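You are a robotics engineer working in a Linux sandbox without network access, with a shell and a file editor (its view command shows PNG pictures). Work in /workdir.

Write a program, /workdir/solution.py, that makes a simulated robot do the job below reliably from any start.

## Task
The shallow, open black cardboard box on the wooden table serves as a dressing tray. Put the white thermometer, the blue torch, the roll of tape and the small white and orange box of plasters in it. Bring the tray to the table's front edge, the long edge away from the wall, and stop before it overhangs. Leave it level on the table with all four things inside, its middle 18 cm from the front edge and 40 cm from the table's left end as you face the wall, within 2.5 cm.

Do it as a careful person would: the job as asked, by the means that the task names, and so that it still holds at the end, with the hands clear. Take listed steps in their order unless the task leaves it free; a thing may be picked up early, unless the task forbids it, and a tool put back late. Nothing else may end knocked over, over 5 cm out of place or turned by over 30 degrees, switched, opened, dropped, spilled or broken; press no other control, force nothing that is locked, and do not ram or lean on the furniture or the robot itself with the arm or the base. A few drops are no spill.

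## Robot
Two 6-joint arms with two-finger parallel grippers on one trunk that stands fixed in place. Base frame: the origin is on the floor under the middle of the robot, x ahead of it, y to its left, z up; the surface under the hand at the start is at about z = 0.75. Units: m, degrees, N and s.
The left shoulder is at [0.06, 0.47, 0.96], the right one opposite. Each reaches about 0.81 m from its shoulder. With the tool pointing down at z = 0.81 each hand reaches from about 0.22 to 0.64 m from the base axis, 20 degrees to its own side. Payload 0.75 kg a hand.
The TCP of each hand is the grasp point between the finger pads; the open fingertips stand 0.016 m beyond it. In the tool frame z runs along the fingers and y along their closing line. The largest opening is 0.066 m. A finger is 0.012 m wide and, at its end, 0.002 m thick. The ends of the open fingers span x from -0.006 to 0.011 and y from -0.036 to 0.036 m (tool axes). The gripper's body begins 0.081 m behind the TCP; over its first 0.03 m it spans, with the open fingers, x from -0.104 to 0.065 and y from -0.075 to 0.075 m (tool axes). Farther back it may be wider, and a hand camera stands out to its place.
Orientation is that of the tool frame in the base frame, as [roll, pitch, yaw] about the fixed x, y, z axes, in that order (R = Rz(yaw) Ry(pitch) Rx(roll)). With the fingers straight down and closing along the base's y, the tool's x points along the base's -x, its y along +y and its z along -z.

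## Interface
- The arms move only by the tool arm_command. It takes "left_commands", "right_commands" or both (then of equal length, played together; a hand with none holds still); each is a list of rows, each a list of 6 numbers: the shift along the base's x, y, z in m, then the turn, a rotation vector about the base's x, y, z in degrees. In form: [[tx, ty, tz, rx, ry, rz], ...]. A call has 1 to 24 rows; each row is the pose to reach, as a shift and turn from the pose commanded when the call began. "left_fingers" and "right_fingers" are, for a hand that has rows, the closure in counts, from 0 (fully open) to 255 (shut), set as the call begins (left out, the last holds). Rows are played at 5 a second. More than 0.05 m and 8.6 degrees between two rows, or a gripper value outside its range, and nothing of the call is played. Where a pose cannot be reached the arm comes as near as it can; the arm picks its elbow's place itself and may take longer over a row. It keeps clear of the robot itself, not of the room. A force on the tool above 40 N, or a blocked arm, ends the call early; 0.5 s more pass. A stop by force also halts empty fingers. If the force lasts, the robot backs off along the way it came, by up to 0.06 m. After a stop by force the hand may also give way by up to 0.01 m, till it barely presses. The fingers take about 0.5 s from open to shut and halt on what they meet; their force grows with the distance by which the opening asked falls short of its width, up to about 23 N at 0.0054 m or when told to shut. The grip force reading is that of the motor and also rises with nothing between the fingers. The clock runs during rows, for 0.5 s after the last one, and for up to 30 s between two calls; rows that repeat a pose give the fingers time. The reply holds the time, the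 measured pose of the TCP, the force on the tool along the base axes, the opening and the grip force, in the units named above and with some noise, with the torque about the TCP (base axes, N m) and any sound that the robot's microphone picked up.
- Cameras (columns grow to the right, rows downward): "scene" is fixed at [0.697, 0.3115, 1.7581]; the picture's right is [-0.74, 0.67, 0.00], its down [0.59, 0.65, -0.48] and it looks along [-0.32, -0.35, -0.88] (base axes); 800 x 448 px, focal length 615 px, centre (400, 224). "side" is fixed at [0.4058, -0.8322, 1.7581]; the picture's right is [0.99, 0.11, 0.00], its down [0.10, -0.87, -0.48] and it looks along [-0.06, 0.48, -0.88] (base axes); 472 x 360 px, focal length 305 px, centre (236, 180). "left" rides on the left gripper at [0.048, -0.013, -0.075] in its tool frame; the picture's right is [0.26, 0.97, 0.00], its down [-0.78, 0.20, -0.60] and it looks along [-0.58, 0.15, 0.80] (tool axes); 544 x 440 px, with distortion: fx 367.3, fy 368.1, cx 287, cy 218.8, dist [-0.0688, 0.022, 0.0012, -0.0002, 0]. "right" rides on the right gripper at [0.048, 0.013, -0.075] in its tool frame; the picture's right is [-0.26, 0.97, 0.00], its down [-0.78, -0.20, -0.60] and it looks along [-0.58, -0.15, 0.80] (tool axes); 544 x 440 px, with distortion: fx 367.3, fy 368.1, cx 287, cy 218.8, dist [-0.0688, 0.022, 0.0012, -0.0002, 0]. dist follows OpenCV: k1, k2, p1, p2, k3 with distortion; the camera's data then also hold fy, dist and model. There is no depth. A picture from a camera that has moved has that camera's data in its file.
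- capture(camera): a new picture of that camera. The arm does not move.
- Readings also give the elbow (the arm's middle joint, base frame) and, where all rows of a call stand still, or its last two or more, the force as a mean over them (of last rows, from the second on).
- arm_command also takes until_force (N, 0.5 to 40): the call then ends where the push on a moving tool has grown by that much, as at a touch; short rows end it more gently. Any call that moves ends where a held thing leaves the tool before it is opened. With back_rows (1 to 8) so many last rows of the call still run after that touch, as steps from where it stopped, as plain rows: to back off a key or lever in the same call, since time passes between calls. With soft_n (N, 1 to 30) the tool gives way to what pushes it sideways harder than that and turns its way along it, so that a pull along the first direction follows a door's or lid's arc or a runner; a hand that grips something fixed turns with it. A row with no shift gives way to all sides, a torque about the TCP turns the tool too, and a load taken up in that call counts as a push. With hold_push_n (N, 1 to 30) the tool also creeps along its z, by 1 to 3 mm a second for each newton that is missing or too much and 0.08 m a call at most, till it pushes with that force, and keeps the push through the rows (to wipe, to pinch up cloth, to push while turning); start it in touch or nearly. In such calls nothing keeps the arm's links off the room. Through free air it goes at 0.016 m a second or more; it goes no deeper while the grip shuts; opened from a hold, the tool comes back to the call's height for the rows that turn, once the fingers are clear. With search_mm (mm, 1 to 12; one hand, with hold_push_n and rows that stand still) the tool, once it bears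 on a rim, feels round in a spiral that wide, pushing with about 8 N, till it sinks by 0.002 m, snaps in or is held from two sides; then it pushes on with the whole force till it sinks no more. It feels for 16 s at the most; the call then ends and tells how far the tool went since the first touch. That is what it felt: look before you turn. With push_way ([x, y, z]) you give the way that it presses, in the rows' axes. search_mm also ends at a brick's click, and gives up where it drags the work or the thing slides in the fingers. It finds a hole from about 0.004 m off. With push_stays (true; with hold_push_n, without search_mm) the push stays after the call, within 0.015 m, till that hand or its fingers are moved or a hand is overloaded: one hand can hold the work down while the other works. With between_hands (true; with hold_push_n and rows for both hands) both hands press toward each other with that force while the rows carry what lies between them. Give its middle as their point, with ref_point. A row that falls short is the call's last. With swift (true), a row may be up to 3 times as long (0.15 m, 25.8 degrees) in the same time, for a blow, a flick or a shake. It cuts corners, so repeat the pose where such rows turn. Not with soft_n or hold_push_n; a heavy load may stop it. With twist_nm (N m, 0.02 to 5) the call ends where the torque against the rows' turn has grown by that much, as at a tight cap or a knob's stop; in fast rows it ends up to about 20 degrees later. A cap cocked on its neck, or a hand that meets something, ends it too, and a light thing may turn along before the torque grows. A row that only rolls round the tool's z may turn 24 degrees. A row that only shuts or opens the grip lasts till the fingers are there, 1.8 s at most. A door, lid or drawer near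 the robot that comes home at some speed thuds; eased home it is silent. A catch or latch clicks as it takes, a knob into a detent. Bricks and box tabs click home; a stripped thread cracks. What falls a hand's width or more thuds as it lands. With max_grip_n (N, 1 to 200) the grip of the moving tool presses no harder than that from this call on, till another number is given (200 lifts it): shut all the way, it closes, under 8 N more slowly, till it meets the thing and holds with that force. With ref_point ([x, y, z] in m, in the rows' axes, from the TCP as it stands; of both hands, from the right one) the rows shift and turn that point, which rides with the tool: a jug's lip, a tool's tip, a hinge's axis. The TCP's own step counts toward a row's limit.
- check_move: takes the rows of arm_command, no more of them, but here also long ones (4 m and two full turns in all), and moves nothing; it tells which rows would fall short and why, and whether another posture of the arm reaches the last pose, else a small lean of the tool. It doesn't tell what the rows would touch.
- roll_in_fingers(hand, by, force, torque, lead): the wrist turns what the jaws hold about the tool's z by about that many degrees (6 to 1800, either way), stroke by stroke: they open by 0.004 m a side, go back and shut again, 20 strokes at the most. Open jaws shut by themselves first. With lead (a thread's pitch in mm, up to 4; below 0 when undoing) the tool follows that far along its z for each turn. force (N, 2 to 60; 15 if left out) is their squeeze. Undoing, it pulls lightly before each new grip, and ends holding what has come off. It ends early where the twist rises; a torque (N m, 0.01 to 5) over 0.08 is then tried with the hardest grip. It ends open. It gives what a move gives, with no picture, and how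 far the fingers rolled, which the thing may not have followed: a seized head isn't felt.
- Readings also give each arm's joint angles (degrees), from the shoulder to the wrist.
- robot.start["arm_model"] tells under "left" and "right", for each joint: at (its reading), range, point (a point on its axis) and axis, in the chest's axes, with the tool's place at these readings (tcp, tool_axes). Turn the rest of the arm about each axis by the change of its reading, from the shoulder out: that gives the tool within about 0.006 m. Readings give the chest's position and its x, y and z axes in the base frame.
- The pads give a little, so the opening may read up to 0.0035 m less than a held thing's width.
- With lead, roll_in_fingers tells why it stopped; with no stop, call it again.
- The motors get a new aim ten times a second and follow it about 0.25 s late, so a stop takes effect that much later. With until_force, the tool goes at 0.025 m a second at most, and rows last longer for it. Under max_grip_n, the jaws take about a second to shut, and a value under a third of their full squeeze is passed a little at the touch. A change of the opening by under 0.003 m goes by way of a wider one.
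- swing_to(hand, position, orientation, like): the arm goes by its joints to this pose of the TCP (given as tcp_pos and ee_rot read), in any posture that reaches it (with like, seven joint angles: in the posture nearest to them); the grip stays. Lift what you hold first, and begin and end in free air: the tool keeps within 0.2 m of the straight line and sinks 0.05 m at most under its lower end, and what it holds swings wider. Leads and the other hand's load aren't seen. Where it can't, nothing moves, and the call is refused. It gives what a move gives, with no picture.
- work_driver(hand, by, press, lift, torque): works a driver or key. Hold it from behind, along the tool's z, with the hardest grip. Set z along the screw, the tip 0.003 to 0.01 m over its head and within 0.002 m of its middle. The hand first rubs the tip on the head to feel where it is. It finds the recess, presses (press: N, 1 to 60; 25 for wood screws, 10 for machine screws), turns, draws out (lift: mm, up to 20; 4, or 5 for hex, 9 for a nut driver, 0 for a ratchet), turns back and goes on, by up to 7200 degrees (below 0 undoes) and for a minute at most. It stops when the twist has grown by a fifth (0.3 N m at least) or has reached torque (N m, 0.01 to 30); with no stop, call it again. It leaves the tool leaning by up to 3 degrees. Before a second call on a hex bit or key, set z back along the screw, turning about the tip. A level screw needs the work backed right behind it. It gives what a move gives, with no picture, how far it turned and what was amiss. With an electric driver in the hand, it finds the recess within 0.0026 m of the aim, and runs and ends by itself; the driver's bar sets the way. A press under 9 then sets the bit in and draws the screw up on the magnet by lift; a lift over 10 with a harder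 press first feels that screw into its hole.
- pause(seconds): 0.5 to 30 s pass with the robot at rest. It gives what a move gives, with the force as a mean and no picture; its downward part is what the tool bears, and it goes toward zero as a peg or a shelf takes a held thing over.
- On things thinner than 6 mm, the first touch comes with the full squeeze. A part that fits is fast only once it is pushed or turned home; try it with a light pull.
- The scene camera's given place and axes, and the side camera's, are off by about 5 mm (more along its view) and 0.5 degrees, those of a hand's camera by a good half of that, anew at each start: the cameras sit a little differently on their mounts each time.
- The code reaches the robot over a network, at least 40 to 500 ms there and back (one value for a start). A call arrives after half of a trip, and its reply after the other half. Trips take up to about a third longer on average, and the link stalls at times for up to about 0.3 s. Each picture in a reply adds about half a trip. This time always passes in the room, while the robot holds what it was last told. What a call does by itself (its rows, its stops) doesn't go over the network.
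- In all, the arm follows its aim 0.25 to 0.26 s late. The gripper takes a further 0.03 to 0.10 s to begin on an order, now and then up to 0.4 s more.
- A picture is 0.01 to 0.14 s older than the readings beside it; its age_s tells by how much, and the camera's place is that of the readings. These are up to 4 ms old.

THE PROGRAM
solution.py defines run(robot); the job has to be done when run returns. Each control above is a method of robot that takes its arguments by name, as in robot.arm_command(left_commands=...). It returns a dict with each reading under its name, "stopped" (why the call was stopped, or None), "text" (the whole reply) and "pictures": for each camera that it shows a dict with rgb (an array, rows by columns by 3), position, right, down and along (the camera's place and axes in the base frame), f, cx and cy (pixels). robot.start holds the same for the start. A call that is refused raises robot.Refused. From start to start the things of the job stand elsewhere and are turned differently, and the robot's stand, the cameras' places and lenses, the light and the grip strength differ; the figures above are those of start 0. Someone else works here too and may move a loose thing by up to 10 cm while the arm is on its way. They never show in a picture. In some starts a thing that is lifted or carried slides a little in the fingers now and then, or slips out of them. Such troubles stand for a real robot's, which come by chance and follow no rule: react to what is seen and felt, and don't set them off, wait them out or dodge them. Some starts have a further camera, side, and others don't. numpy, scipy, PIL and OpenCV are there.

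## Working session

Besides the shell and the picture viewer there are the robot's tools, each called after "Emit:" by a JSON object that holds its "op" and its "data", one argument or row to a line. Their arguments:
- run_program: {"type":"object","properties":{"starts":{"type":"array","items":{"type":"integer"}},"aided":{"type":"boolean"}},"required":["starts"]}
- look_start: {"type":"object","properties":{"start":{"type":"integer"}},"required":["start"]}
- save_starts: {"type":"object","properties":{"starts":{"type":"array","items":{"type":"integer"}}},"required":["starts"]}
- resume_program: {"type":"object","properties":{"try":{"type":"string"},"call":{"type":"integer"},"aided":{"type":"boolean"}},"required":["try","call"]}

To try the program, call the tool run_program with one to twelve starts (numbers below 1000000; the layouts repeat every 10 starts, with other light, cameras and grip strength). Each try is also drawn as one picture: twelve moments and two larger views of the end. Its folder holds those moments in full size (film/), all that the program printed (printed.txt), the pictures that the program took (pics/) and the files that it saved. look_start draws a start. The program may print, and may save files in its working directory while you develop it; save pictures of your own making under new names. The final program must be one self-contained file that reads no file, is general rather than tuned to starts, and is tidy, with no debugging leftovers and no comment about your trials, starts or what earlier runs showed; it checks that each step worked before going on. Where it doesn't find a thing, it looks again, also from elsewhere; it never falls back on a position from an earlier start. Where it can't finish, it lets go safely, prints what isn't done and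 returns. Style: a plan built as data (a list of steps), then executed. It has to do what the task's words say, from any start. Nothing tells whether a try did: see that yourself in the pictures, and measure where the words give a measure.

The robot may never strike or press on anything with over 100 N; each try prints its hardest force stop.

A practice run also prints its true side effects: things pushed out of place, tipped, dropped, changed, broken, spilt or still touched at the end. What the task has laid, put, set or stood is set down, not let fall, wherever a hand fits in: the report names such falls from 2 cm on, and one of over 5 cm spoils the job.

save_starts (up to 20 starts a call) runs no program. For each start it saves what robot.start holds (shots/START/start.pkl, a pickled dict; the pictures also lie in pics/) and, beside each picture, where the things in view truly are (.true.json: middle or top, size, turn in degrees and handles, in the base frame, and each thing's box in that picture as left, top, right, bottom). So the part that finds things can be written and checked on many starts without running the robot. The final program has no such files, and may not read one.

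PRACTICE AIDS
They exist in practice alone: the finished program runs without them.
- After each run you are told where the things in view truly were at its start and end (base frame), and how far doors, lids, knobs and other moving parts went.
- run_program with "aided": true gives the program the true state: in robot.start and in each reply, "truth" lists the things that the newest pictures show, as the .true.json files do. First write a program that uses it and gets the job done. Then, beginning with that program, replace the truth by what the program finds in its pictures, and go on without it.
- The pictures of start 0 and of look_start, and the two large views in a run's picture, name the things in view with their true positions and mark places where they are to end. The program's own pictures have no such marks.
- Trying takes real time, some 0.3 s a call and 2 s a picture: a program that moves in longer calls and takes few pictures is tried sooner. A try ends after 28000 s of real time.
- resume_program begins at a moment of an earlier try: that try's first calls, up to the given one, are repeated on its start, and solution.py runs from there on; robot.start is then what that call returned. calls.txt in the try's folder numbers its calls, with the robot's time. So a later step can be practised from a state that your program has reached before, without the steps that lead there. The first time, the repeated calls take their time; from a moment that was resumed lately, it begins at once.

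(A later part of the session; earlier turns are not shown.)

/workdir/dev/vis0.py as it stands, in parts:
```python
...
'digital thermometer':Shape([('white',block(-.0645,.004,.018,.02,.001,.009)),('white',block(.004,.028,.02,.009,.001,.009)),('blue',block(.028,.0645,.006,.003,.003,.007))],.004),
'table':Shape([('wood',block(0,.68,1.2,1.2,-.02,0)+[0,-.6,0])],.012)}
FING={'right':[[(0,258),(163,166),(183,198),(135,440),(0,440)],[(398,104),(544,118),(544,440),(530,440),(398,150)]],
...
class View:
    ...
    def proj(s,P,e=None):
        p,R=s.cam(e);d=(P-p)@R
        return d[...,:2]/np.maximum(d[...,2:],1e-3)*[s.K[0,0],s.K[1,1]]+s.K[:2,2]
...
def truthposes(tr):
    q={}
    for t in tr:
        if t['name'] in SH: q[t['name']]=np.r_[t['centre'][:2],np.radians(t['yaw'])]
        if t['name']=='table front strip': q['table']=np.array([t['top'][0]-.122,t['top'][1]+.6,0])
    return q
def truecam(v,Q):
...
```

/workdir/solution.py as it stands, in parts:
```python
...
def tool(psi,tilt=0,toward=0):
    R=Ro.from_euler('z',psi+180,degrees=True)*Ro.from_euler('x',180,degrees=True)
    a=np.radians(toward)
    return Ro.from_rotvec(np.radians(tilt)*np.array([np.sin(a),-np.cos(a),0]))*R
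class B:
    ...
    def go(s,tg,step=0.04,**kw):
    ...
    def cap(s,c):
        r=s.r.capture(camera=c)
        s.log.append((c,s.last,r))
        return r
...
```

```bash
cd /workdir/dev; cat > plat.py <<'E'
from vis0 import *
import sys
X1,Z0,Z1,Y=[float(a) for a in sys.argv[1:5]]
ims=[]
for s,cam in[(8,'scene'),(2,'scene'),(3,'scene'),(1,'scene')]:
    st=pickle.load(open(f'../shots/{s}/start.pkl','rb'));v=View(st['pictures'][cam],cam)
    Q=truthposes(json.load(open(f'../shots/{s}/pics/000_scene.true.json'))['things']);Q['table'][0]-=.004
    truecam(v,Q)
    im=(255*(v.rgb[:,:,::-1]/255.)**.5).astype(np.uint8).copy()
    for a,b in[((X1,-Y,Z1),(X1,Y,Z1)),((X1,-Y,Z0),(X1,Y,Z0)),((X1,Y,Z1),(-.2,Y,Z1)),((X1,-Y,Z1),(-.2,-Y,Z1)),((X1,Y,Z0),(X1,Y,Z1)),((X1,-Y,Z0),(X1,-Y,Z1))]:
        u=v.proj(np.linspace(a,b,60))
        for p in u: cv2.circle(im,tuple(np.round(p).astype(int)),1,(0,0,255),-1)
    ims.append(im)
cv2.imwrite('../m0.png',np.vstack([np.hstack(ims[:2]),np.hstack(ims[2:])]))
E
sed -i 's/block(0,.68,1.2,1.2,-.02,0)/block(0,.705,1.2,1.2,-.02,0)/' vis0.py; python3 plat.py 0.17 0.79 0.833 0.62
```

```text
(no output)
```

View /workdir/m0.png

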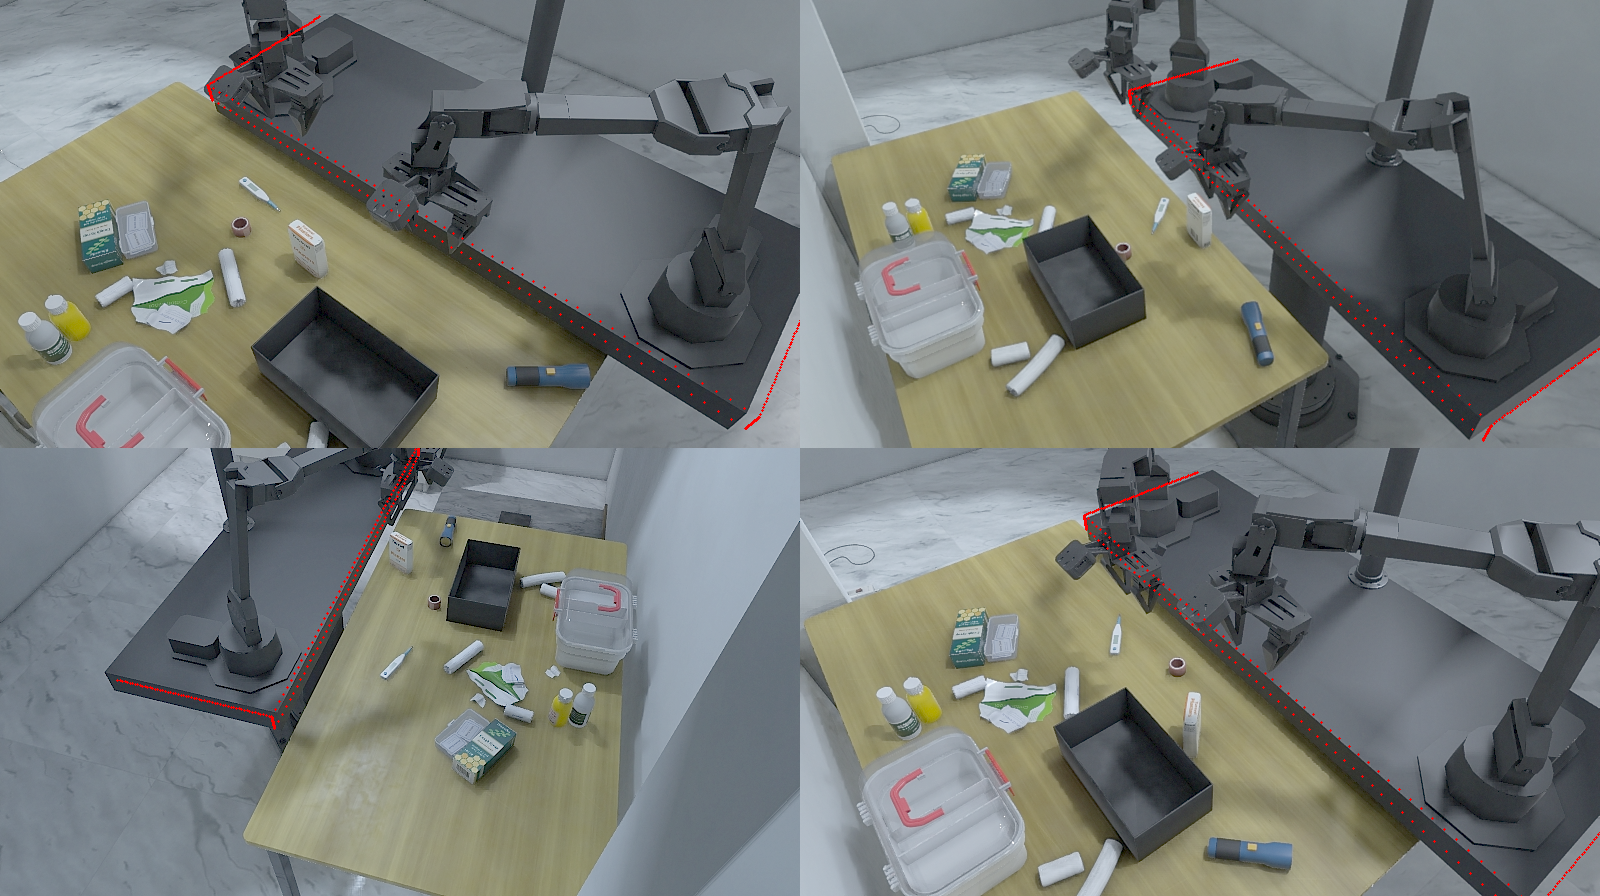

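```bash
cd /workdir; sed -n '1,/^def run/p' solution.py | head -n -1 > dev/base0.py; cat dev/base0.py > solution.py; cat >> solution.py <<'E'
def run(robot):
    b=B(robot)
    sc=robot.start['pictures']['scene']
    z=-sc['right'];al=sc['along']
    c=sc['position']+0.42*al+0.07*z
    for k,(x,y) in enumerate([(al,np.cross(z,al)),(np.cross(al,z),al)]):
        R=Ro.from_matrix(np.stack([x,y,z],1))
        if (R*tool(0).inv()).magnitude()>(R*Ro.from_euler('z',180,degrees=True)*tool(0).inv()).magnitude(): R=R*Ro.from_euler('z',180,degrees=True)
        b.go({'left':(c,R)},left_fingers=0);b.go({'left':(c,R)});b.cap('scene')
    for f in(0,60,120,180,255):
        b.last=robot.arm_command(left_commands=[[0]*6]*3,right_commands=[[0]*6]*3,left_fingers=f,right_fingers=f)
        print(f,b.last['left_gripper_width'],b.last['right_gripper_width'],b.last['left_finger_force'])
        b.cap('right')
    b.cap('scene')
    pickle.dump(b.log,open('log.pkl','wb'))
E
```

```text
(no output)
```

Emit:
{"op": "run_program", "data": {
  "starts": [4],
  "aided": true
}}

```text
start 4: the program ran to its end; ended at 17 s after 17 calls; force stops 0; side effects: none; picture: runs/005_start4/film.png
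truly, at the start (base frame, m): digital thermometer middle [0.365, -0.126, 0.755], turned -11.0 degrees; shoe box top [0.52, 0.006, 0.754], turned -90.0 degrees; pocket torch middle [0.478, 0.215, 0.767], turned 59.0 degrees; plaster tape roll middle [0.484, -0.325, 0.762], turned 111.0 degrees; box of fabric plasters middle [0.289, -0.033, 0.802], turned -163.0 degrees; black shoe box middle [0.52, 0.006, 0.792], turned -90.0 degrees; table front strip top [0.372, -0.25, 0.75], turned -90.0 degrees; thermometer button middle [0.313, -0.116, 0.762], slid to -0.0 (shut 0.0, open 0.001); long wrapped bandage middle [0.566, -0.266, 0.762]; torch switch middle [0.479, 0.217, 0.784], slid to 0.0 (shut 0.0, open 0.008); paper scrap middle [0.628, -0.383, 0.754]; torn foil wrapper middle [0.662, -0.319, 0.753]; torn paper sleeve middle [0.691, -0.286, 0.754]; red latch middle [0.76, -0.113, 0.848], turned to 0.0 degrees (shut 0.0, open 70.0)
truly, at the end (base frame, m): digital thermometer middle [0.365, -0.126, 0.755], turned -11.0 degrees; shoe box top [0.52, 0.006, 0.754], turned -90.0 degrees; pocket torch middle [0.478, 0.215, 0.767], turned 59.0 degrees; plaster tape roll middle [0.484, -0.325, 0.762], turned 111.0 degrees; box of fabric plasters middle [0.289, -0.033, 0.802], turned -163.0 degrees; black shoe box middle [0.52, 0.006, 0.792], turned -90.0 degrees; table front strip top [0.372, -0.25, 0.75], turned -90.0 degrees; thermometer button middle [0.313, -0.116, 0.762], slid to -0.0 (shut 0.0, open 0.001); long wrapped bandage middle [0.566, -0.266, 0.762]; torch switch middle [0.479, 0.217, 0.784], slid to 0.0 (shut 0.0, open 0.008); paper scrap middle [0.628, -0.383, 0.754]; torn foil wrapper middle [0.662, -0.319, 0.753]; torn paper sleeve middle [0.691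, -0.286, 0.754]; red latch middle [0.76, -0.113, 0.848], turned to 0.0 degrees (shut 0.0, open 70.0)
truly, parts that move: thermometer button slides from 0 (shut) to 1 (open) mm: -0 at the start, -0 to -0 on the way, -0 at the end; torch switch slides from 0 (shut) to 8 (open) mm: 0 at the start, 0 to 0 on the way, 0 at the end; red latch turns from 0 (shut) to 70 (open) degrees: 0 at the start, 0 to 0 on the way, 0 at the end
3.4 left to [0.5007 0.3236 1.1504] err [-32.85  -42.458 -12.606] [ 7.8 12.  -4.4] F [9.1, -4.9, 2.4] None [] [27.3, -17.5, 0.0, 122.6, -101.7, 5.6, 150.7]
4.4 left to [0.5007 0.3236 1.1504] err [-29.15  -37.458  -7.306] [ 9.6  9.3 -4.1] F [6.5, -2.9, 5.6] None [] [26.4, -17.5, 0.0, 122.9, -122.7, 6.2, 168.8]
7.5 left to [0.5007 0.3236 1.1504] err [-4.45  -1.958  3.594] [-9.3  3.9 -0.4] F [-0.7, -1.4, 7.0] None [] [19.3, -14.7, 0.0, 125.9, -176.2, 20.3, 147.3]
8.6 left to [0.5007 0.3236 1.1504] err [-0.35  -0.058  0.994] [-0.1  0.   0.2] F [1.0, -0.5, 7.9] None [] [19.2, -13.7, 0.0, 126.0, -175.2, 22.4, 136.6]
0 0.0661 0.0663 0.1
60 0.0497 0.0501 0.1
120 0.035 0.0352 0.2
180 0.019 0.0191 0.1
255 0.0 0.0 25.4
```

```bash
cd /workdir/dev; cat > fing.py <<'E'
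from vis0 import *
l=pickle.load(open('../runs/005_start4/log.pkl','rb'))
ims=[]
for k,ax in((0,1),(1,0),(7,0)):
    c,last,r=l[k];v=View(r['pictures'][c],c)
    Q=truthposes(json.load(open(f'../shots/4/pics/000_scene.true.json'))['things']);Q['table'][0]-=.004
    R=Ro.from_euler('xyz',last['left_ee_rot'],degrees=True).as_matrix();t=np.array(last['left_tcp_pos'])
    a,b=np.meshgrid(np.linspace(-.13,.13,651),np.linspace(-.18,.04,551))
    P=t+a[...,None]*R[:,ax]+b[...,None]*R[:,2]
    u=v.proj(P).astype(np.float32)
    im=cv2.remap(v.rgb[:,:,::-1],u[...,0],u[...,1],cv2.INTER_CUBIC);im=(255*(im/255.)**.5).astype(np.uint8).copy()
    for x in range(0,651,50):
        for y in range(0,551,50): cv2.circle(im,(x+25,y),1,(0,0,255),-1)
    cv2.circle(im,(325,450),4,(0,0,255),1)
    ims.append(im)
b=[cv2.resize((255*(l[k][2]['pictures']['right']['rgb'][:,:,::-1]/255.)**.5).astype(np.uint8),(651,527)) for k in(2,4,6)]
cv2.imwrite('../m0.png',np.vstack([np.hstack(ims),np.hstack(b)]))
E
python3 fing.py
```

```text
(no output)
```

View /workdir/m0.png

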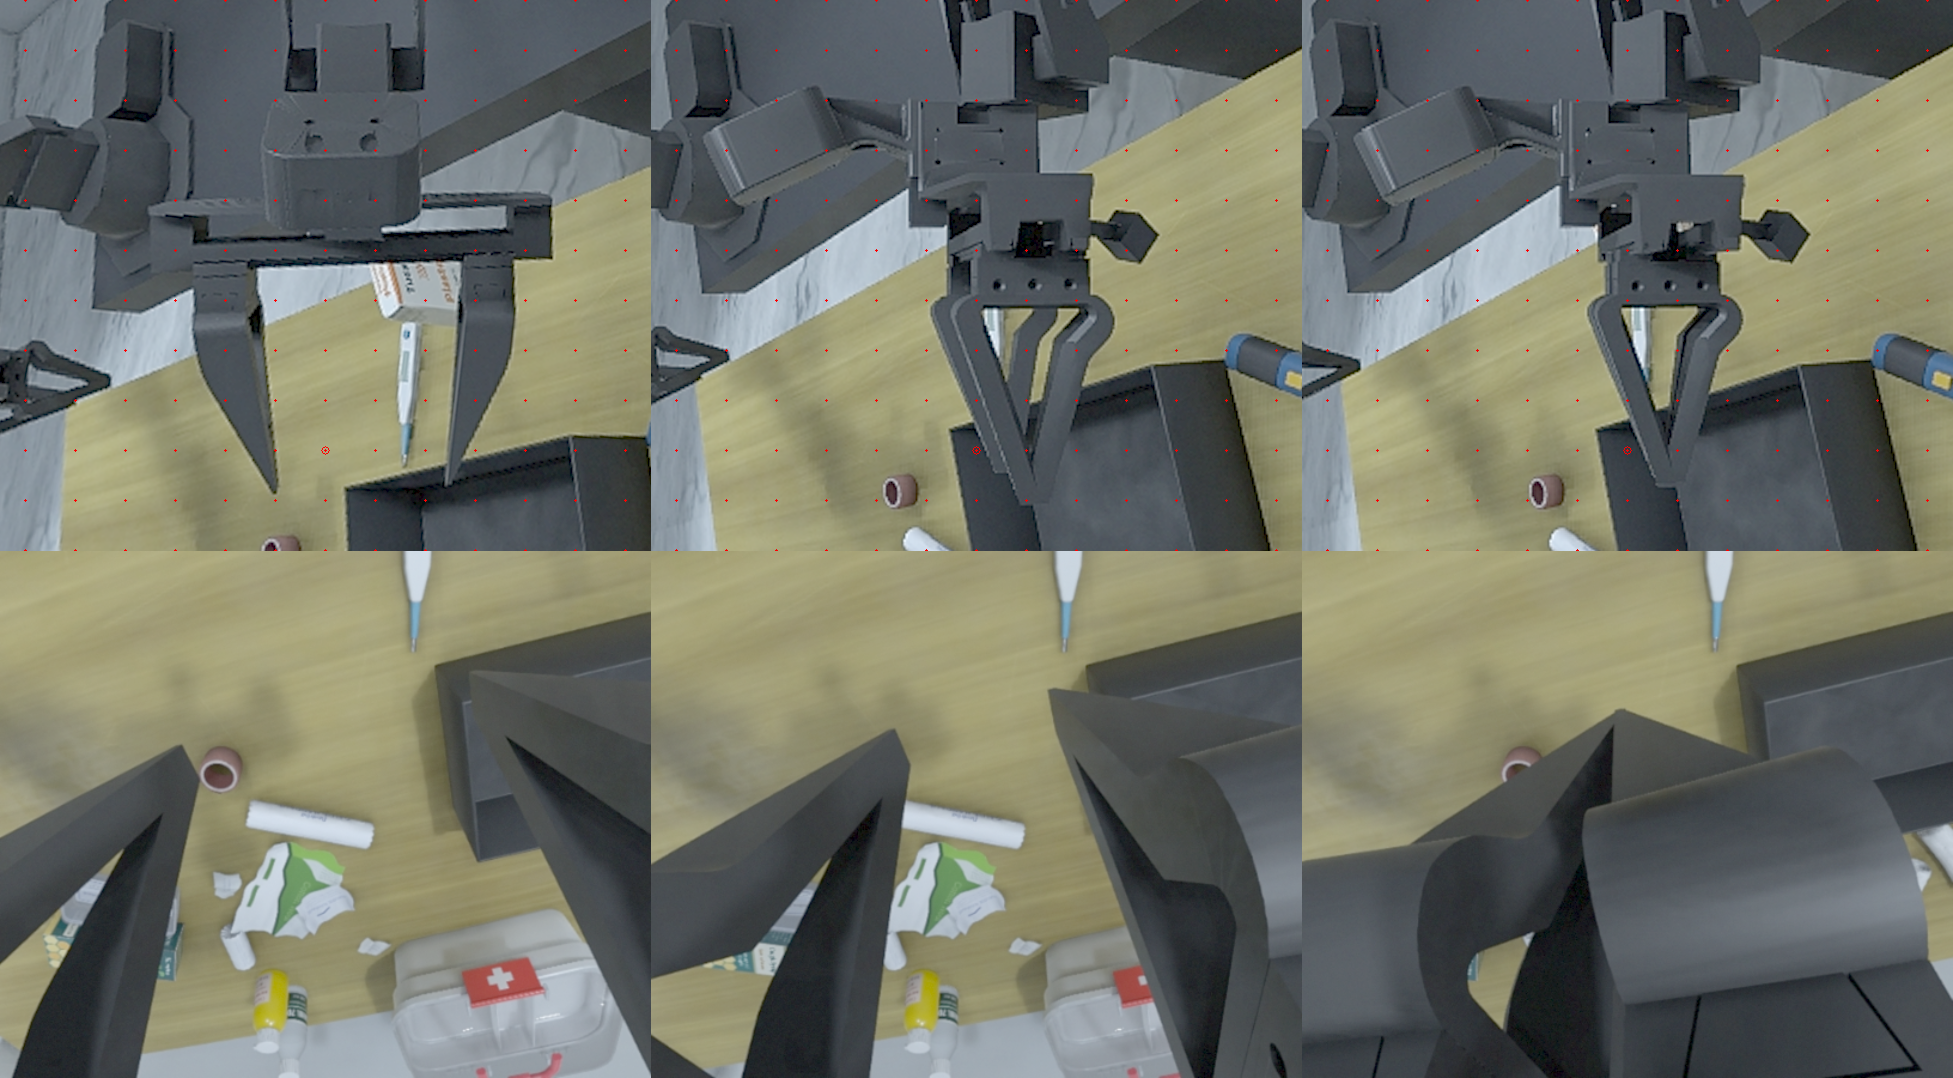

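```bash
cd /workdir/dev; cat > reach.py <<'E'
import numpy as np,json,itertools
from scipy.spatial.transform import Rotation as Ro
from scipy.optimize import differential_evolution as de
def grip(w):
    P=[]
    sec=[(.016,-.005,.010,.003),(-.032,-.021,.021,.03),(-.054,-.029,.033,.032),(-.081,-.022,.025,.032)]
    for a,b in zip(sec,sec[1:]):
        for t in np.linspace(0,1,7):
            z,x0,x1,th=np.array(a)*(1-t)+np.array(b)*t
            P+=[(x,s*(w/2+y),z) for x in(x0,x1) for s in(-1,1) for y in(0.003,th)]
    P+=[(x,y,-.081) for x in np.linspace(-.025,.033,7) for y in np.linspace(-.075,.075,16)]
    P+=[(x,y,z) for x in np.linspace(-.025,.033,4) for y in (-.075,.075) for z in(-.09,-.1,-.11)]
    P+=[(x,y,z) for x,z in((.04,-.081),(.048,-.075),(.056,-.079),(.063,-.085)) for y in(.002,.013,.024)]
    P+=[(x,y,z) for x,z in((-.06,-.118),(-.075,-.11),(-.09,-.103),(-.104,-.096),(-.113,-.109),(-.122,-.122)) for y in(-.024,-.008,.008,.024)]
    return np.array(P)
def sdf(P,c):
    d=np.abs(P[...,:2]-c)-[.0735,.1285]
    s=np.abs(np.where(d.max(-1)>0,np.linalg.norm(np.maximum(d,0),axis=-1),d.max(-1)))-.0015
    h=P[...,2]-.835
    return np.where(h>0,np.hypot(np.maximum(s,0),h),np.where(d.max(-1)>0,-s-.003,s))
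def best(c,sh,w,margin=.006,R=.597):
    G=grip(w)*[1,-np.sign(sh[1]),1]
    def f(X):
        x,y,z,psi,tx,ty=X
        Rm=(Ro.from_rotvec(np.c_[tx,ty,0*tx])*Ro.from_euler('z',psi[:,None]+np.pi)*Ro.from_euler('x',np.pi)).as_matrix()
        p=np.c_[c[0]+x,c[1]+y,z]
        cl=sdf(p[:,None]+np.einsum('nij,kj->nki',Rm,G),c).min(1)
        d=np.linalg.norm(p-.2*Rm[:,:,2]-sh,axis=1)
        return z+5*np.maximum(margin-cl,0)+5*np.maximum(d-R,0)+.003*np.hypot(tx,ty)
    o=min((de(f,[(-.06,.06),(-.11,.11),(.77,.86),(-np.pi,np.pi),(-.8,.8),(-.8,.8)],vectorized=True,updating='deferred',popsize=20,maxiter=250,tol=0,seed=k,polish=False) for k in range(2)),key=lambda o:o.fun)
    return o.x
for s in range(10):
    t=[t for t in json.load(open(f'../shots/{s}/pics/000_scene.true.json'))['things'] if t['name']=='black shoe box'][0];c=np.array(t['centre'][:2])
    print(s,c,*['| %s z %.3f at %3.0f %4.0f psi %4.0f tilt %2.0f'%(h,x[2],x[0]*1e3,x[1]*1e3,np.degrees(x[3]),np.degrees(np.hypot(*x[4:]))) for h,x in(('L',best(c,np.array([.06,.47,.96]),.04)),('R',best(c,np.array([.06,-.47,.96]),.032)))])
E
time python3 reach.py
```

```text
0 [ 0.523 -0.001] | L z 0.770 at -27   67 psi -177 tilt  0 | R z 0.770 at  -5  -87 psi  -92 tilt  0
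1 [0.474 0.073] | L z 0.770 at   4   66 psi   -5 tilt  0 | R z 0.770 at -17  -91 psi  -90 tilt  1
2 [ 0.568 -0.042] | L z 0.770 at  32   -2 psi   21 tilt 49 | R z 0.770 at -31  -69 psi    0 tilt  0
3 [ 0.518 -0.009] | L z 0.770 at -11   83 psi   91 tilt  0 | R z 0.770 at -22  -64 psi   -2 tilt  0
4 [0.52  0.006] | L z 0.770 at  -9   74 psi  -95 tilt  0 | R z 0.770 at -32  -66 psi  175 tilt  0
5 [0.489 0.065] | L z 0.770 at -26   55 psi   -0 tilt  0 | R z 0.770 at  21  -21 psi   -3 tilt 26
6 [0.532 0.069] | L z 0.770 at   2   40 psi  -28 tilt  0 | R z 0.777 at -12  -77 psi  -89 tilt 18
7 [0.516 0.09 ] | L z 0.770 at   8   29 psi -175 tilt  0 | R z 0.781 at -21  -64 psi  179 tilt 20
8 [0.485 0.09 ] | L z 0.770 at   3   41 psi -123 tilt  0 | R z 0.770 at -12  -85 psi  -90 tilt 10
9 [ 0.501 -0.013] | L z 0.770 at -24   67 psi   -1 tilt  0 | R z 0.770 at -22  -63 psi    9 tilt  0
real	1m44.562s
user	1m36.392s
sys	0m7.649s
```

```bash
cd /workdir; cat dev/base0.py | sed 's/^            print(s.last.*/            pass/' > solution.py; cat >> solution.py <<'E'
def run(robot):
    b=B(robot)
    b.log+=[(h,{k:v for k,v in robot.start.items() if k!='pictures'},robot.start) for h in('left','right')]
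    for (x,y,z,psi,t) in [(0.34,0.16,1.06,75,0),(0.27,0.17,1.1,0,-15),(0.27,0.25,1.06,-35,5),(0.33,0.36,1.06,-90,-5),(0.44,0.25,1.03,-135,-10)]:
        b.go({'left':([x,y,z],tool(psi,t,psi)),'right':([x,-y-0.04,z],tool(-psi,t,-psi))})
        b.cap('left');b.cap('right')
    pickle.dump(b.log,open('log.pkl','wb'))
E
```

```text
(no output)
```

Emit:
{"op": "run_program", "data": {
  "starts": [60,61,62,63,64,65,66,67,68,69],
  "aided": true
}}

```text
start 60: the program ran to its end; ended at 13 s after 15 calls; force stops 0; side effects: none; picture: runs/006_start60/film.png
truly, at the start (base frame, m): digital thermometer middle [0.372, -0.186, 0.755], turned 177.0 degrees; shoe box top [0.523, -0.001, 0.754], turned -90.0 degrees; pocket torch middle [0.283, 0.115, 0.767], turned -118.0 degrees; plaster tape roll middle [0.387, -0.095, 0.762], turned -108.0 degrees; box of fabric plasters middle [0.291, -0.017, 0.802], turned 36.0 degrees; black shoe box middle [0.523, -0.001, 0.792], turned -90.0 degrees; table front strip top [0.372, -0.2, 0.75], turned -90.0 degrees; torch switch middle [0.282, 0.113, 0.784], slid to 0.0 (shut 0.0, open 0.008); thermometer button middle [0.425, -0.188, 0.762], slid to -0.0 (shut 0.0, open 0.001); long wrapped bandage middle [0.566, -0.216, 0.762]
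truly, at the end (base frame, m): digital thermometer middle [0.372, -0.186, 0.755], turned 177.0 degrees; shoe box top [0.523, -0.001, 0.754], turned -90.0 degrees; pocket torch middle [0.283, 0.115, 0.767], turned -118.0 degrees; plaster tape roll middle [0.387, -0.095, 0.762], turned -108.0 degrees; box of fabric plasters middle [0.291, -0.017, 0.802], turned 36.0 degrees; black shoe box middle [0.523, -0.001, 0.792], turned -90.0 degrees; table front strip top [0.372, -0.2, 0.75], turned -90.0 degrees; thermometer button middle [0.425, -0.188, 0.762], slid to -0.0 (shut 0.0, open 0.001); long wrapped bandage middle [0.566, -0.216, 0.762]; torch switch middle [0.282, 0.113, 0.784], slid to 0.0 (shut 0.0, open 0.008); paper scrap middle [0.628, -0.333, 0.754]; clear case lid middle [0.61, -0.448, 0.778], turned to -0.0 degrees (shut 0.0, open 95.0); iodine swab sachet middle [0.62, -0.431, 0.758]; clear plastic case middle [0.609, -0.448, 0.761], turned -118.0 degrees; torn foil wrapper middle [0.662, -0.269, 0.753]; alcohol swab sachet middle [0.596, -0.473, 0.756]
truly, parts that move: torch switch slides from 0 (shut) to 8 (open) mm: 0 at the start, 0 to 0 on the way, 0 at the end; thermometer button slides from 0 (shut) to 1 (open) mm: -0 at the start, -0 to -0 on the way, -0 at the end; clear case lid turns from 0 (shut) to 95 (open) degrees: -0 at the start, -0 to -0 on the way, -0 at the end

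start 61: the program ran to its end; ended at 12 s after 15 calls; force stops 0; side effects: none; picture: runs/006_start61/film.png
truly, at the start (base frame, m): digital thermometer middle [0.3, -0.264, 0.755], turned -127.0 degrees; shoe box top [0.474, 0.073, 0.754], turned -90.0 degrees; pocket torch middle [0.404, 0.301, 0.767], turned 135.0 degrees; plaster tape roll middle [0.258, -0.093, 0.762], turned -3.0 degrees; box of fabric plasters middle [0.342, 0.07, 0.802], turned 46.0 degrees; black shoe box middle [0.474, 0.073, 0.792], turned -90.0 degrees; table front strip top [0.272, -0.15, 0.75], turned -90.0 degrees; thermometer button middle [0.333, -0.221, 0.762], slid to -0.0 (shut 0.0, open 0.001); long wrapped bandage middle [0.466, -0.166, 0.762]; torch switch middle [0.402, 0.303, 0.784], slid to 0.0 (shut 0.0, open 0.008); red latch middle [0.66, -0.013, 0.848], turned to 0.0 degrees (shut 0.0, open 70.0); torn foil wrapper middle [0.562, -0.219, 0.753]; paper scrap middle [0.528, -0.283, 0.754]; torn paper sleeve middle [0.591, -0.186, 0.754]; long gauze roll middle [0.619, 0.19, 0.763]; clear case lid middle [0.509, -0.398, 0.778], turned to -0.0 degrees (shut 0.0, open 95.0)
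truly, at the end (base frame, m): digital thermometer middle [0.3, -0.264, 0.755], turned -127.0 degrees; shoe box top [0.474, 0.073, 0.754], turned -90.0 degrees; pocket torch middle [0.404, 0.301, 0.767], turned 135.0 degrees; plaster tape roll middle [0.258, -0.093, 0.762], turned -3.0 degrees; box of fabric plasters middle [0.342, 0.07, 0.802], turned 46.0 degrees; black shoe box middle [0.474, 0.073, 0.792], turned -90.0 degrees; table front strip top [0.272, -0.15, 0.75], turned -90.0 degrees; torch switch middle [0.402, 0.303, 0.784], slid to 0.0 (shut 0.0, open 0.008); clear case lid middle [0.509, -0.398, 0.778], turned to -0.0 degrees (shut 0.0, open 95.0); paper scrap middle [0.528, -0.283, 0.754]; thermometer button middle [0.333, -0.221, 0.762], slid to -0.0 (shut 0.0, open 0.001); long wrapped bandage middle [0.466, -0.166, 0.762]; iodine swab sachet middle [0.52, -0.381, 0.758]; alcohol swab sachet middle [0.525, -0.375, 0.756]; clear plastic case middle [0.509, -0.398, 0.761], turned -118.0 degrees; alcohol swab sachet middle [0.496, -0.423, 0.756]
truly, parts that move: thermometer button slides from 0 (shut) to 1 (open) mm: -0 at the start, -0 to -0 on the way, -0 at the end; torch switch slides from 0 (shut) to 8 (open) mm: 0 at the start, 0 to 0 on the way, 0 at the end; red latch turns from 0 (shut) to 70 (open) degrees: 0 at the start, 0 to 0 on the way, 0 at the end; clear case lid turns from 0 (shut) to 95 (open) degrees: -0 at the start, -0 to -0 on the way, -0 at the end

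start 62: the program ran to its end; ended at 12 s after 15 calls; force stops 0; side effects: none; picture: runs/006_start62/film.png
truly, at the start (base frame, m): digital thermometer middle [0.325, -0.171, 0.755], turned 47.0 degrees; shoe box top [0.568, -0.042, 0.754], turned -90.0 degrees; pocket torch middle [0.337, 0.243, 0.767], turned -111.0 degrees; plaster tape roll middle [0.453, -0.098, 0.762], turned -149.0 degrees; box of fabric plasters middle [0.282, -0.061, 0.802], turned -92.0 degrees; black shoe box middle [0.568, -0.042, 0.792], turned -90.0 degrees; table front strip top [0.372, -0.25, 0.75], turned -90.0 degrees; torch switch middle [0.337, 0.24, 0.784], slid to 0.0 (shut 0.0, open 0.008); thermometer button middle [0.288, -0.21, 0.762], slid to -0.0 (shut 0.0, open 0.001); long wrapped bandage middle [0.566, -0.266, 0.762]; long gauze roll middle [0.718, 0.09, 0.763]
truly, at the end (base frame, m): digital thermometer middle [0.325, -0.171, 0.755], turned 47.0 degrees; shoe box top [0.568, -0.042, 0.754], turned -90.0 degrees; pocket torch middle [0.337, 0.243, 0.767], turned -111.0 degrees; plaster tape roll middle [0.453, -0.098, 0.762], turned -149.0 degrees; box of fabric plasters middle [0.282, -0.061, 0.802], turned -92.0 degrees; black shoe box middle [0.568, -0.042, 0.792], turned -90.0 degrees; table front strip top [0.372, -0.25, 0.75], turned -90.0 degrees; torch switch middle [0.337, 0.24, 0.784], slid to 0.0 (shut 0.0, open 0.008); long wrapped bandage middle [0.566, -0.266, 0.762]; thermometer button middle [0.288, -0.21, 0.762], slid to -0.0 (shut 0.0, open 0.001); paper scrap middle [0.628, -0.383, 0.754]; torn foil wrapper middle [0.662, -0.319, 0.753]; clear case lid middle [0.609, -0.498, 0.778], turned to -0.0 degrees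 (shut 0.0, open 95.0); torn paper sleeve middle [0.691, -0.286, 0.754]; iodine swab sachet middle [0.62, -0.481, 0.758]; alcohol swab sachet middle [0.625, -0.475, 0.756]
truly, parts that move: torch switch slides from 0 (shut) to 8 (open) mm: 0 at the start, 0 to 0 on the way, 0 at the end; thermometer button slides from 0 (shut) to 1 (open) mm: -0 at the start, -0 to -0 on the way, -0 at the end; clear case lid turns from 0 (shut) to 95 (open) degrees: -0 at the start, -0 to -0 on the way, -0 at the end

start 63: the program ran to its end; ended at 17 s after 15 calls; force stops 0; side effects: none; picture: runs/006_start63/film.png
truly, at the start (base frame, m): digital thermometer middle [0.363, -0.321, 0.755], turned 71.0 degrees; pocket torch middle [0.365, 0.244, 0.767], turned -86.0 degrees; plaster tape roll middle [0.399, -0.089, 0.762], turned 48.0 degrees; box of fabric plasters middle [0.268, 0.045, 0.802], turned -29.0 degrees; black shoe box middle [0.518, -0.009, 0.792], turned -90.0 degrees; table front strip top [0.322, -0.25, 0.75], turned -90.0 degrees; long wrapped bandage middle [0.516, -0.266, 0.762]; thermometer button middle [0.345, -0.371, 0.762], slid to -0.0 (shut 0.0, open 0.001); torch switch middle [0.365, 0.241, 0.784], slid to 0.0 (shut 0.0, open 0.008); torn foil wrapper middle [0.612, -0.319, 0.753]; paper scrap middle [0.578, -0.383, 0.754]; torn paper sleeve middle [0.641, -0.286, 0.754]; red latch middle [0.71, -0.113, 0.848], turned to 0.0 degrees (shut 0.0, open 70.0); clear case lid middle [0.56, -0.498, 0.778], turned to -0.0 degrees (shut 0.0, open 95.0); iodine swab sachet middle [0.57, -0.481, 0.758]; clear plastic case middle [0.559, -0.498, 0.761], turned -118.0 degrees
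truly, at the end (base frame, m): digital thermometer middle [0.363, -0.321, 0.755], turned 71.0 degrees; pocket torch middle [0.365, 0.244, 0.767], turned -86.0 degrees; plaster tape roll middle [0.399, -0.089, 0.762], turned 48.0 degrees; box of fabric plasters middle [0.268, 0.045, 0.802], turned -29.0 degrees; black shoe box middle [0.518, -0.009, 0.792], turned -90.0 degrees; table front strip top [0.322, -0.25, 0.75], turned -90.0 degrees; torch switch middle [0.365, 0.241, 0.784], slid to 0.0 (shut 0.0, open 0.008); long wrapped bandage middle [0.516, -0.266, 0.762]; thermometer button middle [0.345, -0.371, 0.762], slid to -0.0 (shut 0.0, open 0.001); paper scrap middle [0.578, -0.383, 0.754]; torn foil wrapper middle [0.612, -0.319, 0.753]; torn paper sleeve middle [0.641, -0.286, 0.754]; clear case lid middle [0.56, -0.498, 0.778], turned to -0.0 degrees (shut 0.0, open 95.0); iodine swab sachet middle [0.57, -0.481, 0.758]; alcohol swab sachet middle [0.575, -0.475, 0.756]; clear plastic case middle [0.559, -0.498, 0.761], turned -118.0 degrees
truly, parts that move: thermometer button slides from 0 (shut) to 1 (open) mm: -0 at the start, -0 to -0 on the way, -0 at the end; torch switch slides from 0 (shut) to 8 (open) mm: 0 at the start, 0 to 0 on the way, 0 at the end; red latch turns from 0 (shut) to 70 (open) degrees: 0 at the start, 0 to 0 on the way, 0 at the end; clear case lid turns from 0 (shut) to 95 (open) degrees: -0 at the start, -0 to -0 on the way, -0 at the end

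start 64: the program ran to its end; ended at 12 s after 15 calls; force stops 0; side effects: none; picture: runs/006_start64/film.png
truly, at the start (base frame, m): digital thermometer middle [0.365, -0.126, 0.755], turned -11.0 degrees; shoe box top [0.52, 0.006, 0.754], turned -90.0 degrees; pocket torch middle [0.478, 0.215, 0.767], turned 59.0 degrees; plaster tape roll middle [0.484, -0.325, 0.762], turned 111.0 degrees; box of fabric plasters middle [0.289, -0.033, 0.802], turned -163.0 degrees; black shoe box middle [0.52, 0.006, 0.792], turned -90.0 degrees; table front strip top [0.372, -0.25, 0.75], turned -90.0 degrees; thermometer button middle [0.313, -0.116, 0.762], slid to -0.0 (shut 0.0, open 0.001); torch switch middle [0.479, 0.217, 0.784], slid to 0.0 (shut 0.0, open 0.008); long wrapped bandage middle [0.566, -0.266, 0.762]
truly, at the end (base frame, m): digital thermometer middle [0.365, -0.126, 0.755], turned -11.0 degrees; shoe box top [0.52, 0.006, 0.754], turned -90.0 degrees; pocket torch middle [0.478, 0.215, 0.767], turned 59.0 degrees; plaster tape roll middle [0.484, -0.325, 0.762], turned 111.0 degrees; box of fabric plasters middle [0.289, -0.033, 0.802], turned -163.0 degrees; black shoe box middle [0.52, 0.006, 0.792], turned -90.0 degrees; table front strip top [0.372, -0.25, 0.75], turned -90.0 degrees; torch switch middle [0.479, 0.217, 0.784], slid to 0.0 (shut 0.0, open 0.008); long wrapped bandage middle [0.566, -0.266, 0.762]; thermometer button middle [0.313, -0.116, 0.762], slid to -0.0 (shut 0.0, open 0.001); paper scrap middle [0.628, -0.383, 0.754]; torn foil wrapper middle [0.662, -0.319, 0.753]; clear case lid middle [0.61, -0.498, 0.778], turned to -0.0 degrees (shut 0.0, open 95.0); torn paper sleeve middle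 [0.691, -0.286, 0.754]; iodine swab sachet middle [0.62, -0.481, 0.758]; alcohol swab sachet middle [0.625, -0.475, 0.756]
truly, parts that move: thermometer button slides from 0 (shut) to 1 (open) mm: -0 at the start, -0 to -0 on the way, -0 at the end; torch switch slides from 0 (shut) to 8 (open) mm: 0 at the start, 0 to 0 on the way, 0 at the end; clear case lid turns from 0 (shut) to 95 (open) degrees: -0 at the start, -0 to -0 on the way, -0 at the end

start 65: the program ran to its end; ended at 13 s after 15 calls; force stops 0; side effects: none; picture: runs/006_start65/film.png
truly, at the start (base frame, m): digital thermometer middle [0.279, -0.281, 0.755], turned 131.0 degrees; shoe box top [0.489, 0.065, 0.754], turned -90.0 degrees; pocket torch middle [0.32, 0.071, 0.767], turned 17.0 degrees; plaster tape roll middle [0.388, -0.193, 0.762], turned 130.0 degrees; box of fabric plasters middle [0.406, -0.116, 0.802], turned -94.0 degrees; black shoe box middle [0.489, 0.065, 0.792], turned -90.0 degrees; table front strip top [0.322, -0.25, 0.75], turned -90.0 degrees; torch switch middle [0.322, 0.071, 0.784], slid to 0.0 (shut 0.0, open 0.008); thermometer button middle [0.315, -0.321, 0.762], slid to -0.0 (shut 0.0, open 0.001); long wrapped bandage middle [0.516, -0.266, 0.762]; long gauze roll middle [0.668, 0.09, 0.763]; short gauze roll middle [0.702, 0.042, 0.764]; red latch middle [0.71, -0.113, 0.848], turned to 0.0 degrees (shut 0.0, open 70.0); torn foil wrapper middle [0.612, -0.319, 0.753]; paper scrap middle [0.578, -0.383, 0.754]
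truly, at the end (base frame, m): digital thermometer middle [0.279, -0.281, 0.755], turned 131.0 degrees; shoe box top [0.489, 0.065, 0.754], turned -90.0 degrees; pocket torch middle [0.32, 0.071, 0.767], turned 17.0 degrees; plaster tape roll middle [0.388, -0.193, 0.762], turned 130.0 degrees; box of fabric plasters middle [0.406, -0.116, 0.802], turned -94.0 degrees; black shoe box middle [0.489, 0.065, 0.792], turned -90.0 degrees; table front strip top [0.322, -0.25, 0.75], turned -90.0 degrees; long wrapped bandage middle [0.516, -0.266, 0.762]; thermometer button middle [0.315, -0.321, 0.762], slid to -0.0 (shut 0.0, open 0.001); paper scrap middle [0.578, -0.383, 0.754]; torn foil wrapper middle [0.612, -0.319, 0.753]; torch switch middle [0.322, 0.071, 0.784], slid to 0.0 (shut 0.0, open 0.008); torn paper sleeve middle [0.641, -0.286, 0.754]; clear case lid middle [0.559, -0.498, 0.778], turned to -0.0 degrees (shut 0.0, open 95.0); iodine swab sachet middle [0.57, -0.481, 0.758]; clear plastic case middle [0.559, -0.498, 0.761], turned -118.0 degrees
truly, parts that move: torch switch slides from 0 (shut) to 8 (open) mm: 0 at the start, 0 to 0 on the way, 0 at the end; thermometer button slides from 0 (shut) to 1 (open) mm: -0 at the start, -0 to -0 on the way, -0 at the end; red latch turns from 0 (shut) to 70 (open) degrees: 0 at the start, 0 to 0 on the way, 0 at the end; clear case lid turns from 0 (shut) to 95 (open) degrees: -0 at the start, -0 to -0 on the way, -0 at the end

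start 66: the program ran to its end; ended at 17 s after 15 calls; force stops 0; side effects: none; picture: runs/006_start66/film.png
truly, at the start (base frame, m): digital thermometer middle [0.275, -0.286, 0.755], turned -74.0 degrees; shoe box top [0.532, 0.069, 0.754], turned -90.0 degrees; pocket torch middle [0.397, 0.334, 0.767], turned -49.0 degrees; plaster tape roll middle [0.342, -0.053, 0.762], turned -61.0 degrees; box of fabric plasters middle [0.39, 0.101, 0.802], turned -37.0 degrees; black shoe box middle [0.532, 0.069, 0.792], turned -90.0 degrees; table front strip top [0.322, -0.15, 0.75], turned -90.0 degrees; torch switch middle [0.399, 0.332, 0.784], slid to 0.0 (shut 0.0, open 0.008); long wrapped bandage middle [0.516, -0.166, 0.762]; torn foil wrapper middle [0.612, -0.219, 0.753]; paper scrap middle [0.578, -0.283, 0.754]; torn paper sleeve middle [0.641, -0.186, 0.754]; red latch middle [0.71, -0.013, 0.848], turned to 0.0 degrees (shut 0.0, open 70.0); long gauze roll middle [0.668, 0.19, 0.763]; clear case lid middle [0.56, -0.398, 0.778], turned to -0.0 degrees (shut 0.0, open 95.0)
truly, at the end (base frame, m): digital thermometer middle [0.275, -0.286, 0.755], turned -74.0 degrees; shoe box top [0.532, 0.069, 0.754], turned -90.0 degrees; pocket torch middle [0.397, 0.334, 0.767], turned -49.0 degrees; plaster tape roll middle [0.342, -0.053, 0.762], turned -61.0 degrees; box of fabric plasters middle [0.39, 0.101, 0.802], turned -37.0 degrees; black shoe box middle [0.532, 0.069, 0.792], turned -90.0 degrees; table front strip top [0.322, -0.15, 0.75], turned -90.0 degrees; torch switch middle [0.399, 0.332, 0.784], slid to 0.0 (shut 0.0, open 0.008); clear case lid middle [0.56, -0.398, 0.778], turned to -0.0 degrees (shut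 0.0, open 95.0); long wrapped bandage middle [0.516, -0.166, 0.762]; paper scrap middle [0.578, -0.283, 0.754]; iodine swab sachet middle [0.57, -0.381, 0.758]; clear plastic case middle [0.559, -0.398, 0.761], turned -118.0 degrees; alcohol swab sachet middle [0.575, -0.375, 0.756]; alcohol swab sachet middle [0.546, -0.423, 0.756]; thermometer button middle [0.26, -0.235, 0.762], slid to -0.0 (shut 0.0, open 0.001)
truly, parts that move: torch switch slides from 0 (shut) to 8 (open) mm: 0 at the start, 0 to 0 on the way, 0 at the end; red latch turns from 0 (shut) to 70 (open) degrees: 0 at the start, 0 to 0 on the way, 0 at the end; clear case lid turns from 0 (shut) to 95 (open) degrees: -0 at the start, -0 to -0 on the way, -0 at the end; thermometer button slides from 0 (shut) to 1 (open) mm: -0 at the start, -0 to -0 on the way, -0 at the end

start 67: the program ran to its end; ended at 14 s after 15 calls; force stops 0; side effects: none; picture: runs/006_start67/film.png
truly, at the start (base frame, m): digital thermometer middle [0.344, -0.143, 0.755], turned 177.0 degrees; shoe box top [0.516, 0.09, 0.754], turned -90.0 degrees; pocket torch middle [0.296, 0.142, 0.767], turned -17.0 degrees; plaster tape roll middle [0.442, -0.259, 0.762], turned 144.0 degrees; box of fabric plasters middle [0.313, 0.026, 0.802], turned 34.0 degrees; black shoe box middle [0.516, 0.09, 0.792], turned -90.0 degrees; table front strip top [0.322, -0.25, 0.75], turned -90.0 degrees; torch switch middle [0.299, 0.141, 0.784], slid to 0.0 (shut 0.0, open 0.008); thermometer button middle [0.398, -0.146, 0.762], slid to -0.0 (shut 0.0, open 0.001); long wrapped bandage middle [0.516, -0.266, 0.762]; red latch middle [0.71, -0.113, 0.848], turned to 0.0 degrees (shut 0.0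, open 70.0); long gauze roll middle [0.668, 0.09, 0.763]; torn foil wrapper middle [0.612, -0.319, 0.753]; torn paper sleeve middle [0.641, -0.286, 0.754]; paper scrap middle [0.578, -0.383, 0.754]; short gauze roll middle [0.702, 0.042, 0.764]
truly, at the end (base frame, m): digital thermometer middle [0.344, -0.143, 0.755], turned 177.0 degrees; shoe box top [0.516, 0.09, 0.754], turned -90.0 degrees; pocket torch middle [0.296, 0.142, 0.767], turned -17.0 degrees; plaster tape roll middle [0.442, -0.259, 0.762], turned 144.0 degrees; box of fabric plasters middle [0.313, 0.026, 0.802], turned 34.0 degrees; black shoe box middle [0.516, 0.09, 0.792], turned -90.0 degrees; table front strip top [0.322, -0.25, 0.75], turned -90.0 degrees; long wrapped bandage middle [0.516, -0.266, 0.762]; torch switch middle [0.299, 0.141, 0.784], slid to 0.0 (shut 0.0, open 0.008); thermometer button middle [0.398, -0.146, 0.762], slid to -0.0 (shut 0.0, open 0.001); paper scrap middle [0.578, -0.383, 0.754]; torn foil wrapper middle [0.612, -0.319, 0.753]; torn paper sleeve middle [0.641, -0.286, 0.754]; clear case lid middle [0.559, -0.498, 0.778], turned to -0.0 degrees (shut 0.0, open 95.0); iodine swab sachet middle [0.57, -0.481, 0.758]; alcohol swab sachet middle [0.575, -0.475, 0.756]
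truly, parts that move: torch switch slides from 0 (shut) to 8 (open) mm: 0 at the start, 0 to 0 on the way, 0 at the end; thermometer button slides from 0 (shut) to 1 (open) mm: -0 at the start, -0 to -0 on the way, -0 at the end; red latch turns from 0 (shut) to 70 (open) degrees: 0 at the start, 0 to 0 on the way, 0 at the end; clear case lid turns from 0 (shut) to 95 (open) degrees: -0 at the start, -0 to -0 on the way, -0 at the end

start 68: the program ran to its end; ended at 12 s after 15 calls; force stops 0; side effects: none; picture: runs/006_start68/film.png
truly, at the start (base frame, m): digital thermometer middle [0.287, -0.335, 0.755], turned 85.0 degrees; shoe box top [0.485, 0.09, 0.754], turned -90.0 degrees; pocket torch middle [0.273, 0.341, 0.767], turned 128.0 degrees; plaster tape roll middle [0.375, -0.293, 0.762], turned -126.0 degrees; box of fabric plasters middle [0.35, -0.124, 0.802], turned 87.0 degrees; black shoe box middle [0.485, 0.09, 0.792], turned -90.0 degrees; table front strip top [0.272, -0.2, 0.75], turned -90.0 degrees; long wrapped bandage middle [0.466, -0.216, 0.762]; torch switch middle [0.271, 0.343, 0.784], slid to 0.0 (shut 0.0, open 0.008); torn foil wrapper middle [0.562, -0.269, 0.753]; long gauze roll middle [0.619, 0.14, 0.763]; paper scrap middle [0.528, -0.333, 0.754]; red latch middle [0.66, -0.063, 0.848], turned to 0.0 degrees (shut 0.0, open 70.0); torn paper sleeve middle [0.591, -0.236, 0.754]; short gauze roll middle [0.652, 0.092, 0.764]; clear case lid middle [0.509, -0.448, 0.778], turned to -0.0 degrees (shut 0.0, open 95.0)
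truly, at the end (base frame, m): digital thermometer middle [0.287, -0.335, 0.755], turned 85.0 degrees; shoe box top [0.485, 0.09, 0.754], turned -90.0 degrees; pocket torch middle [0.273, 0.341, 0.767], turned 128.0 degrees; plaster tape roll middle [0.375, -0.293, 0.762], turned -126.0 degrees; box of fabric plasters middle [0.35, -0.124, 0.802], turned 87.0 degrees; black shoe box middle [0.485, 0.09, 0.792], turned -90.0 degrees; table front strip top [0.272, -0.2, 0.75], turned -90.0 degrees; long wrapped bandage middle [0.466, -0.216, 0.762]; paper scrap middle [0.528, -0.333, 0.754]; clear case lid middle [0.509, -0.448, 0.778], turned to -0.0 degrees (shut 0.0, open 95.0); torn foil wrapper middle [0.562, -0.269, 0.753]; iodine swab sachet middle [0.52, -0.431, 0.758]; alcohol swab sachet middle [0.525, -0.425, 0.756]; torch switch middle [0.271, 0.343, 0.784], slid to 0.0 (shut 0.0, open 0.008); clear plastic case middle [0.509, -0.448, 0.761], turned -118.0 degrees; torn paper sleeve middle [0.591, -0.236, 0.754]
truly, parts that move: torch switch slides from 0 (shut) to 8 (open) mm: 0 at the start, 0 to 0 on the way, 0 at the end; red latch turns from 0 (shut) to 70 (open) degrees: 0 at the start, 0 to 0 on the way, 0 at the end; clear case lid turns from 0 (shut) to 95 (open) degrees: -0 at the start, -0 to -0 on the way, -0 at the end; thermometer button slides from 0 (shut) to 1 (open) mm: -0 at the start, -0 to -0 on the way, -0 at the end

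start 69: the program ran to its end; ended at 16 s after 15 calls; force stops 0; side effects: none; picture: runs/006_start69/film.png
truly, at the start (base frame, m): digital thermometer middle [0.227, -0.346, 0.755], turned -114.0 degrees; pocket torch middle [0.3, 0.24, 0.767], turned 38.0 degrees; plaster tape roll middle [0.43, -0.351, 0.762], turned -177.0 degrees; box of fabric plasters middle [0.211, -0.023, 0.802], turned 88.0 degrees; black shoe box middle [0.501, -0.013, 0.792], turned -90.0 degrees; table front strip top [0.322, -0.3, 0.75], turned -90.0 degrees; torch switch middle [0.302, 0.242, 0.784], slid to 0.0 (shut 0.0, open 0.008); long wrapped bandage middle [0.516, -0.316, 0.762]; paper scrap middle [0.578, -0.433, 0.754]; torn foil wrapper middle [0.612, -0.369, 0.753]; torn paper sleeve middle [0.641, -0.336, 0.754]; red latch middle [0.71, -0.163, 0.848], turned to 0.0 degrees (shut 0.0, open 70.0); clear case lid middle [0.56, -0.548, 0.778], turned to -0.0 degrees (shut 0.0, open 95.0); long gauze roll middle [0.668, 0.04, 0.763]; iodine swab sachet middle [0.57, -0.531, 0.758]; alcohol swab sachet middle [0.575, -0.525, 0.756]
truly, at the end (base frame, m): digital thermometer middle [0.227, -0.346, 0.755], turned -114.0 degrees; pocket torch middle [0.3, 0.24, 0.767], turned 38.0 degrees; plaster tape roll middle [0.43, -0.351, 0.762], turned -177.0 degrees; box of fabric plasters middle [0.211, -0.023, 0.802], turned 88.0 degrees; black shoe box middle [0.501, -0.013, 0.792], turned -90.0 degrees; table front strip top [0.322, -0.3, 0.75], turned -90.0 degrees; long wrapped bandage middle [0.516, -0.316, 0.762]; torch switch middle [0.302, 0.242, 0.784], slid to 0.0 (shut 0.0, open 0.008); torn foil wrapper middle [0.612, -0.369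, 0.753]; paper scrap middle [0.578, -0.433, 0.754]; torn paper sleeve middle [0.641, -0.336, 0.754]; red latch middle [0.71, -0.163, 0.848], turned to 0.0 degrees (shut 0.0, open 70.0); clear case lid middle [0.56, -0.548, 0.778], turned to -0.0 degrees (shut 0.0, open 95.0); iodine swab sachet middle [0.57, -0.531, 0.758]; short wrapped bandage middle [0.671, -0.455, 0.763]; clear plastic case middle [0.559, -0.548, 0.761], turned -118.0 degrees
truly, parts that move: torch switch slides from 0 (shut) to 8 (open) mm: 0 at the start, 0 to 0 on the way, 0 at the end; red latch turns from 0 (shut) to 70 (open) degrees: 0 at the start, 0 to 0 on the way, 0 at the end; clear case lid turns from 0 (shut) to 95 (open) degrees: -0 at the start, -0 to -0 on the way, -0 at the end; thermometer button slides from 0 (shut) to 1 (open) mm: -0 at the start, -0 to -0 on the way, -0 at the end
```

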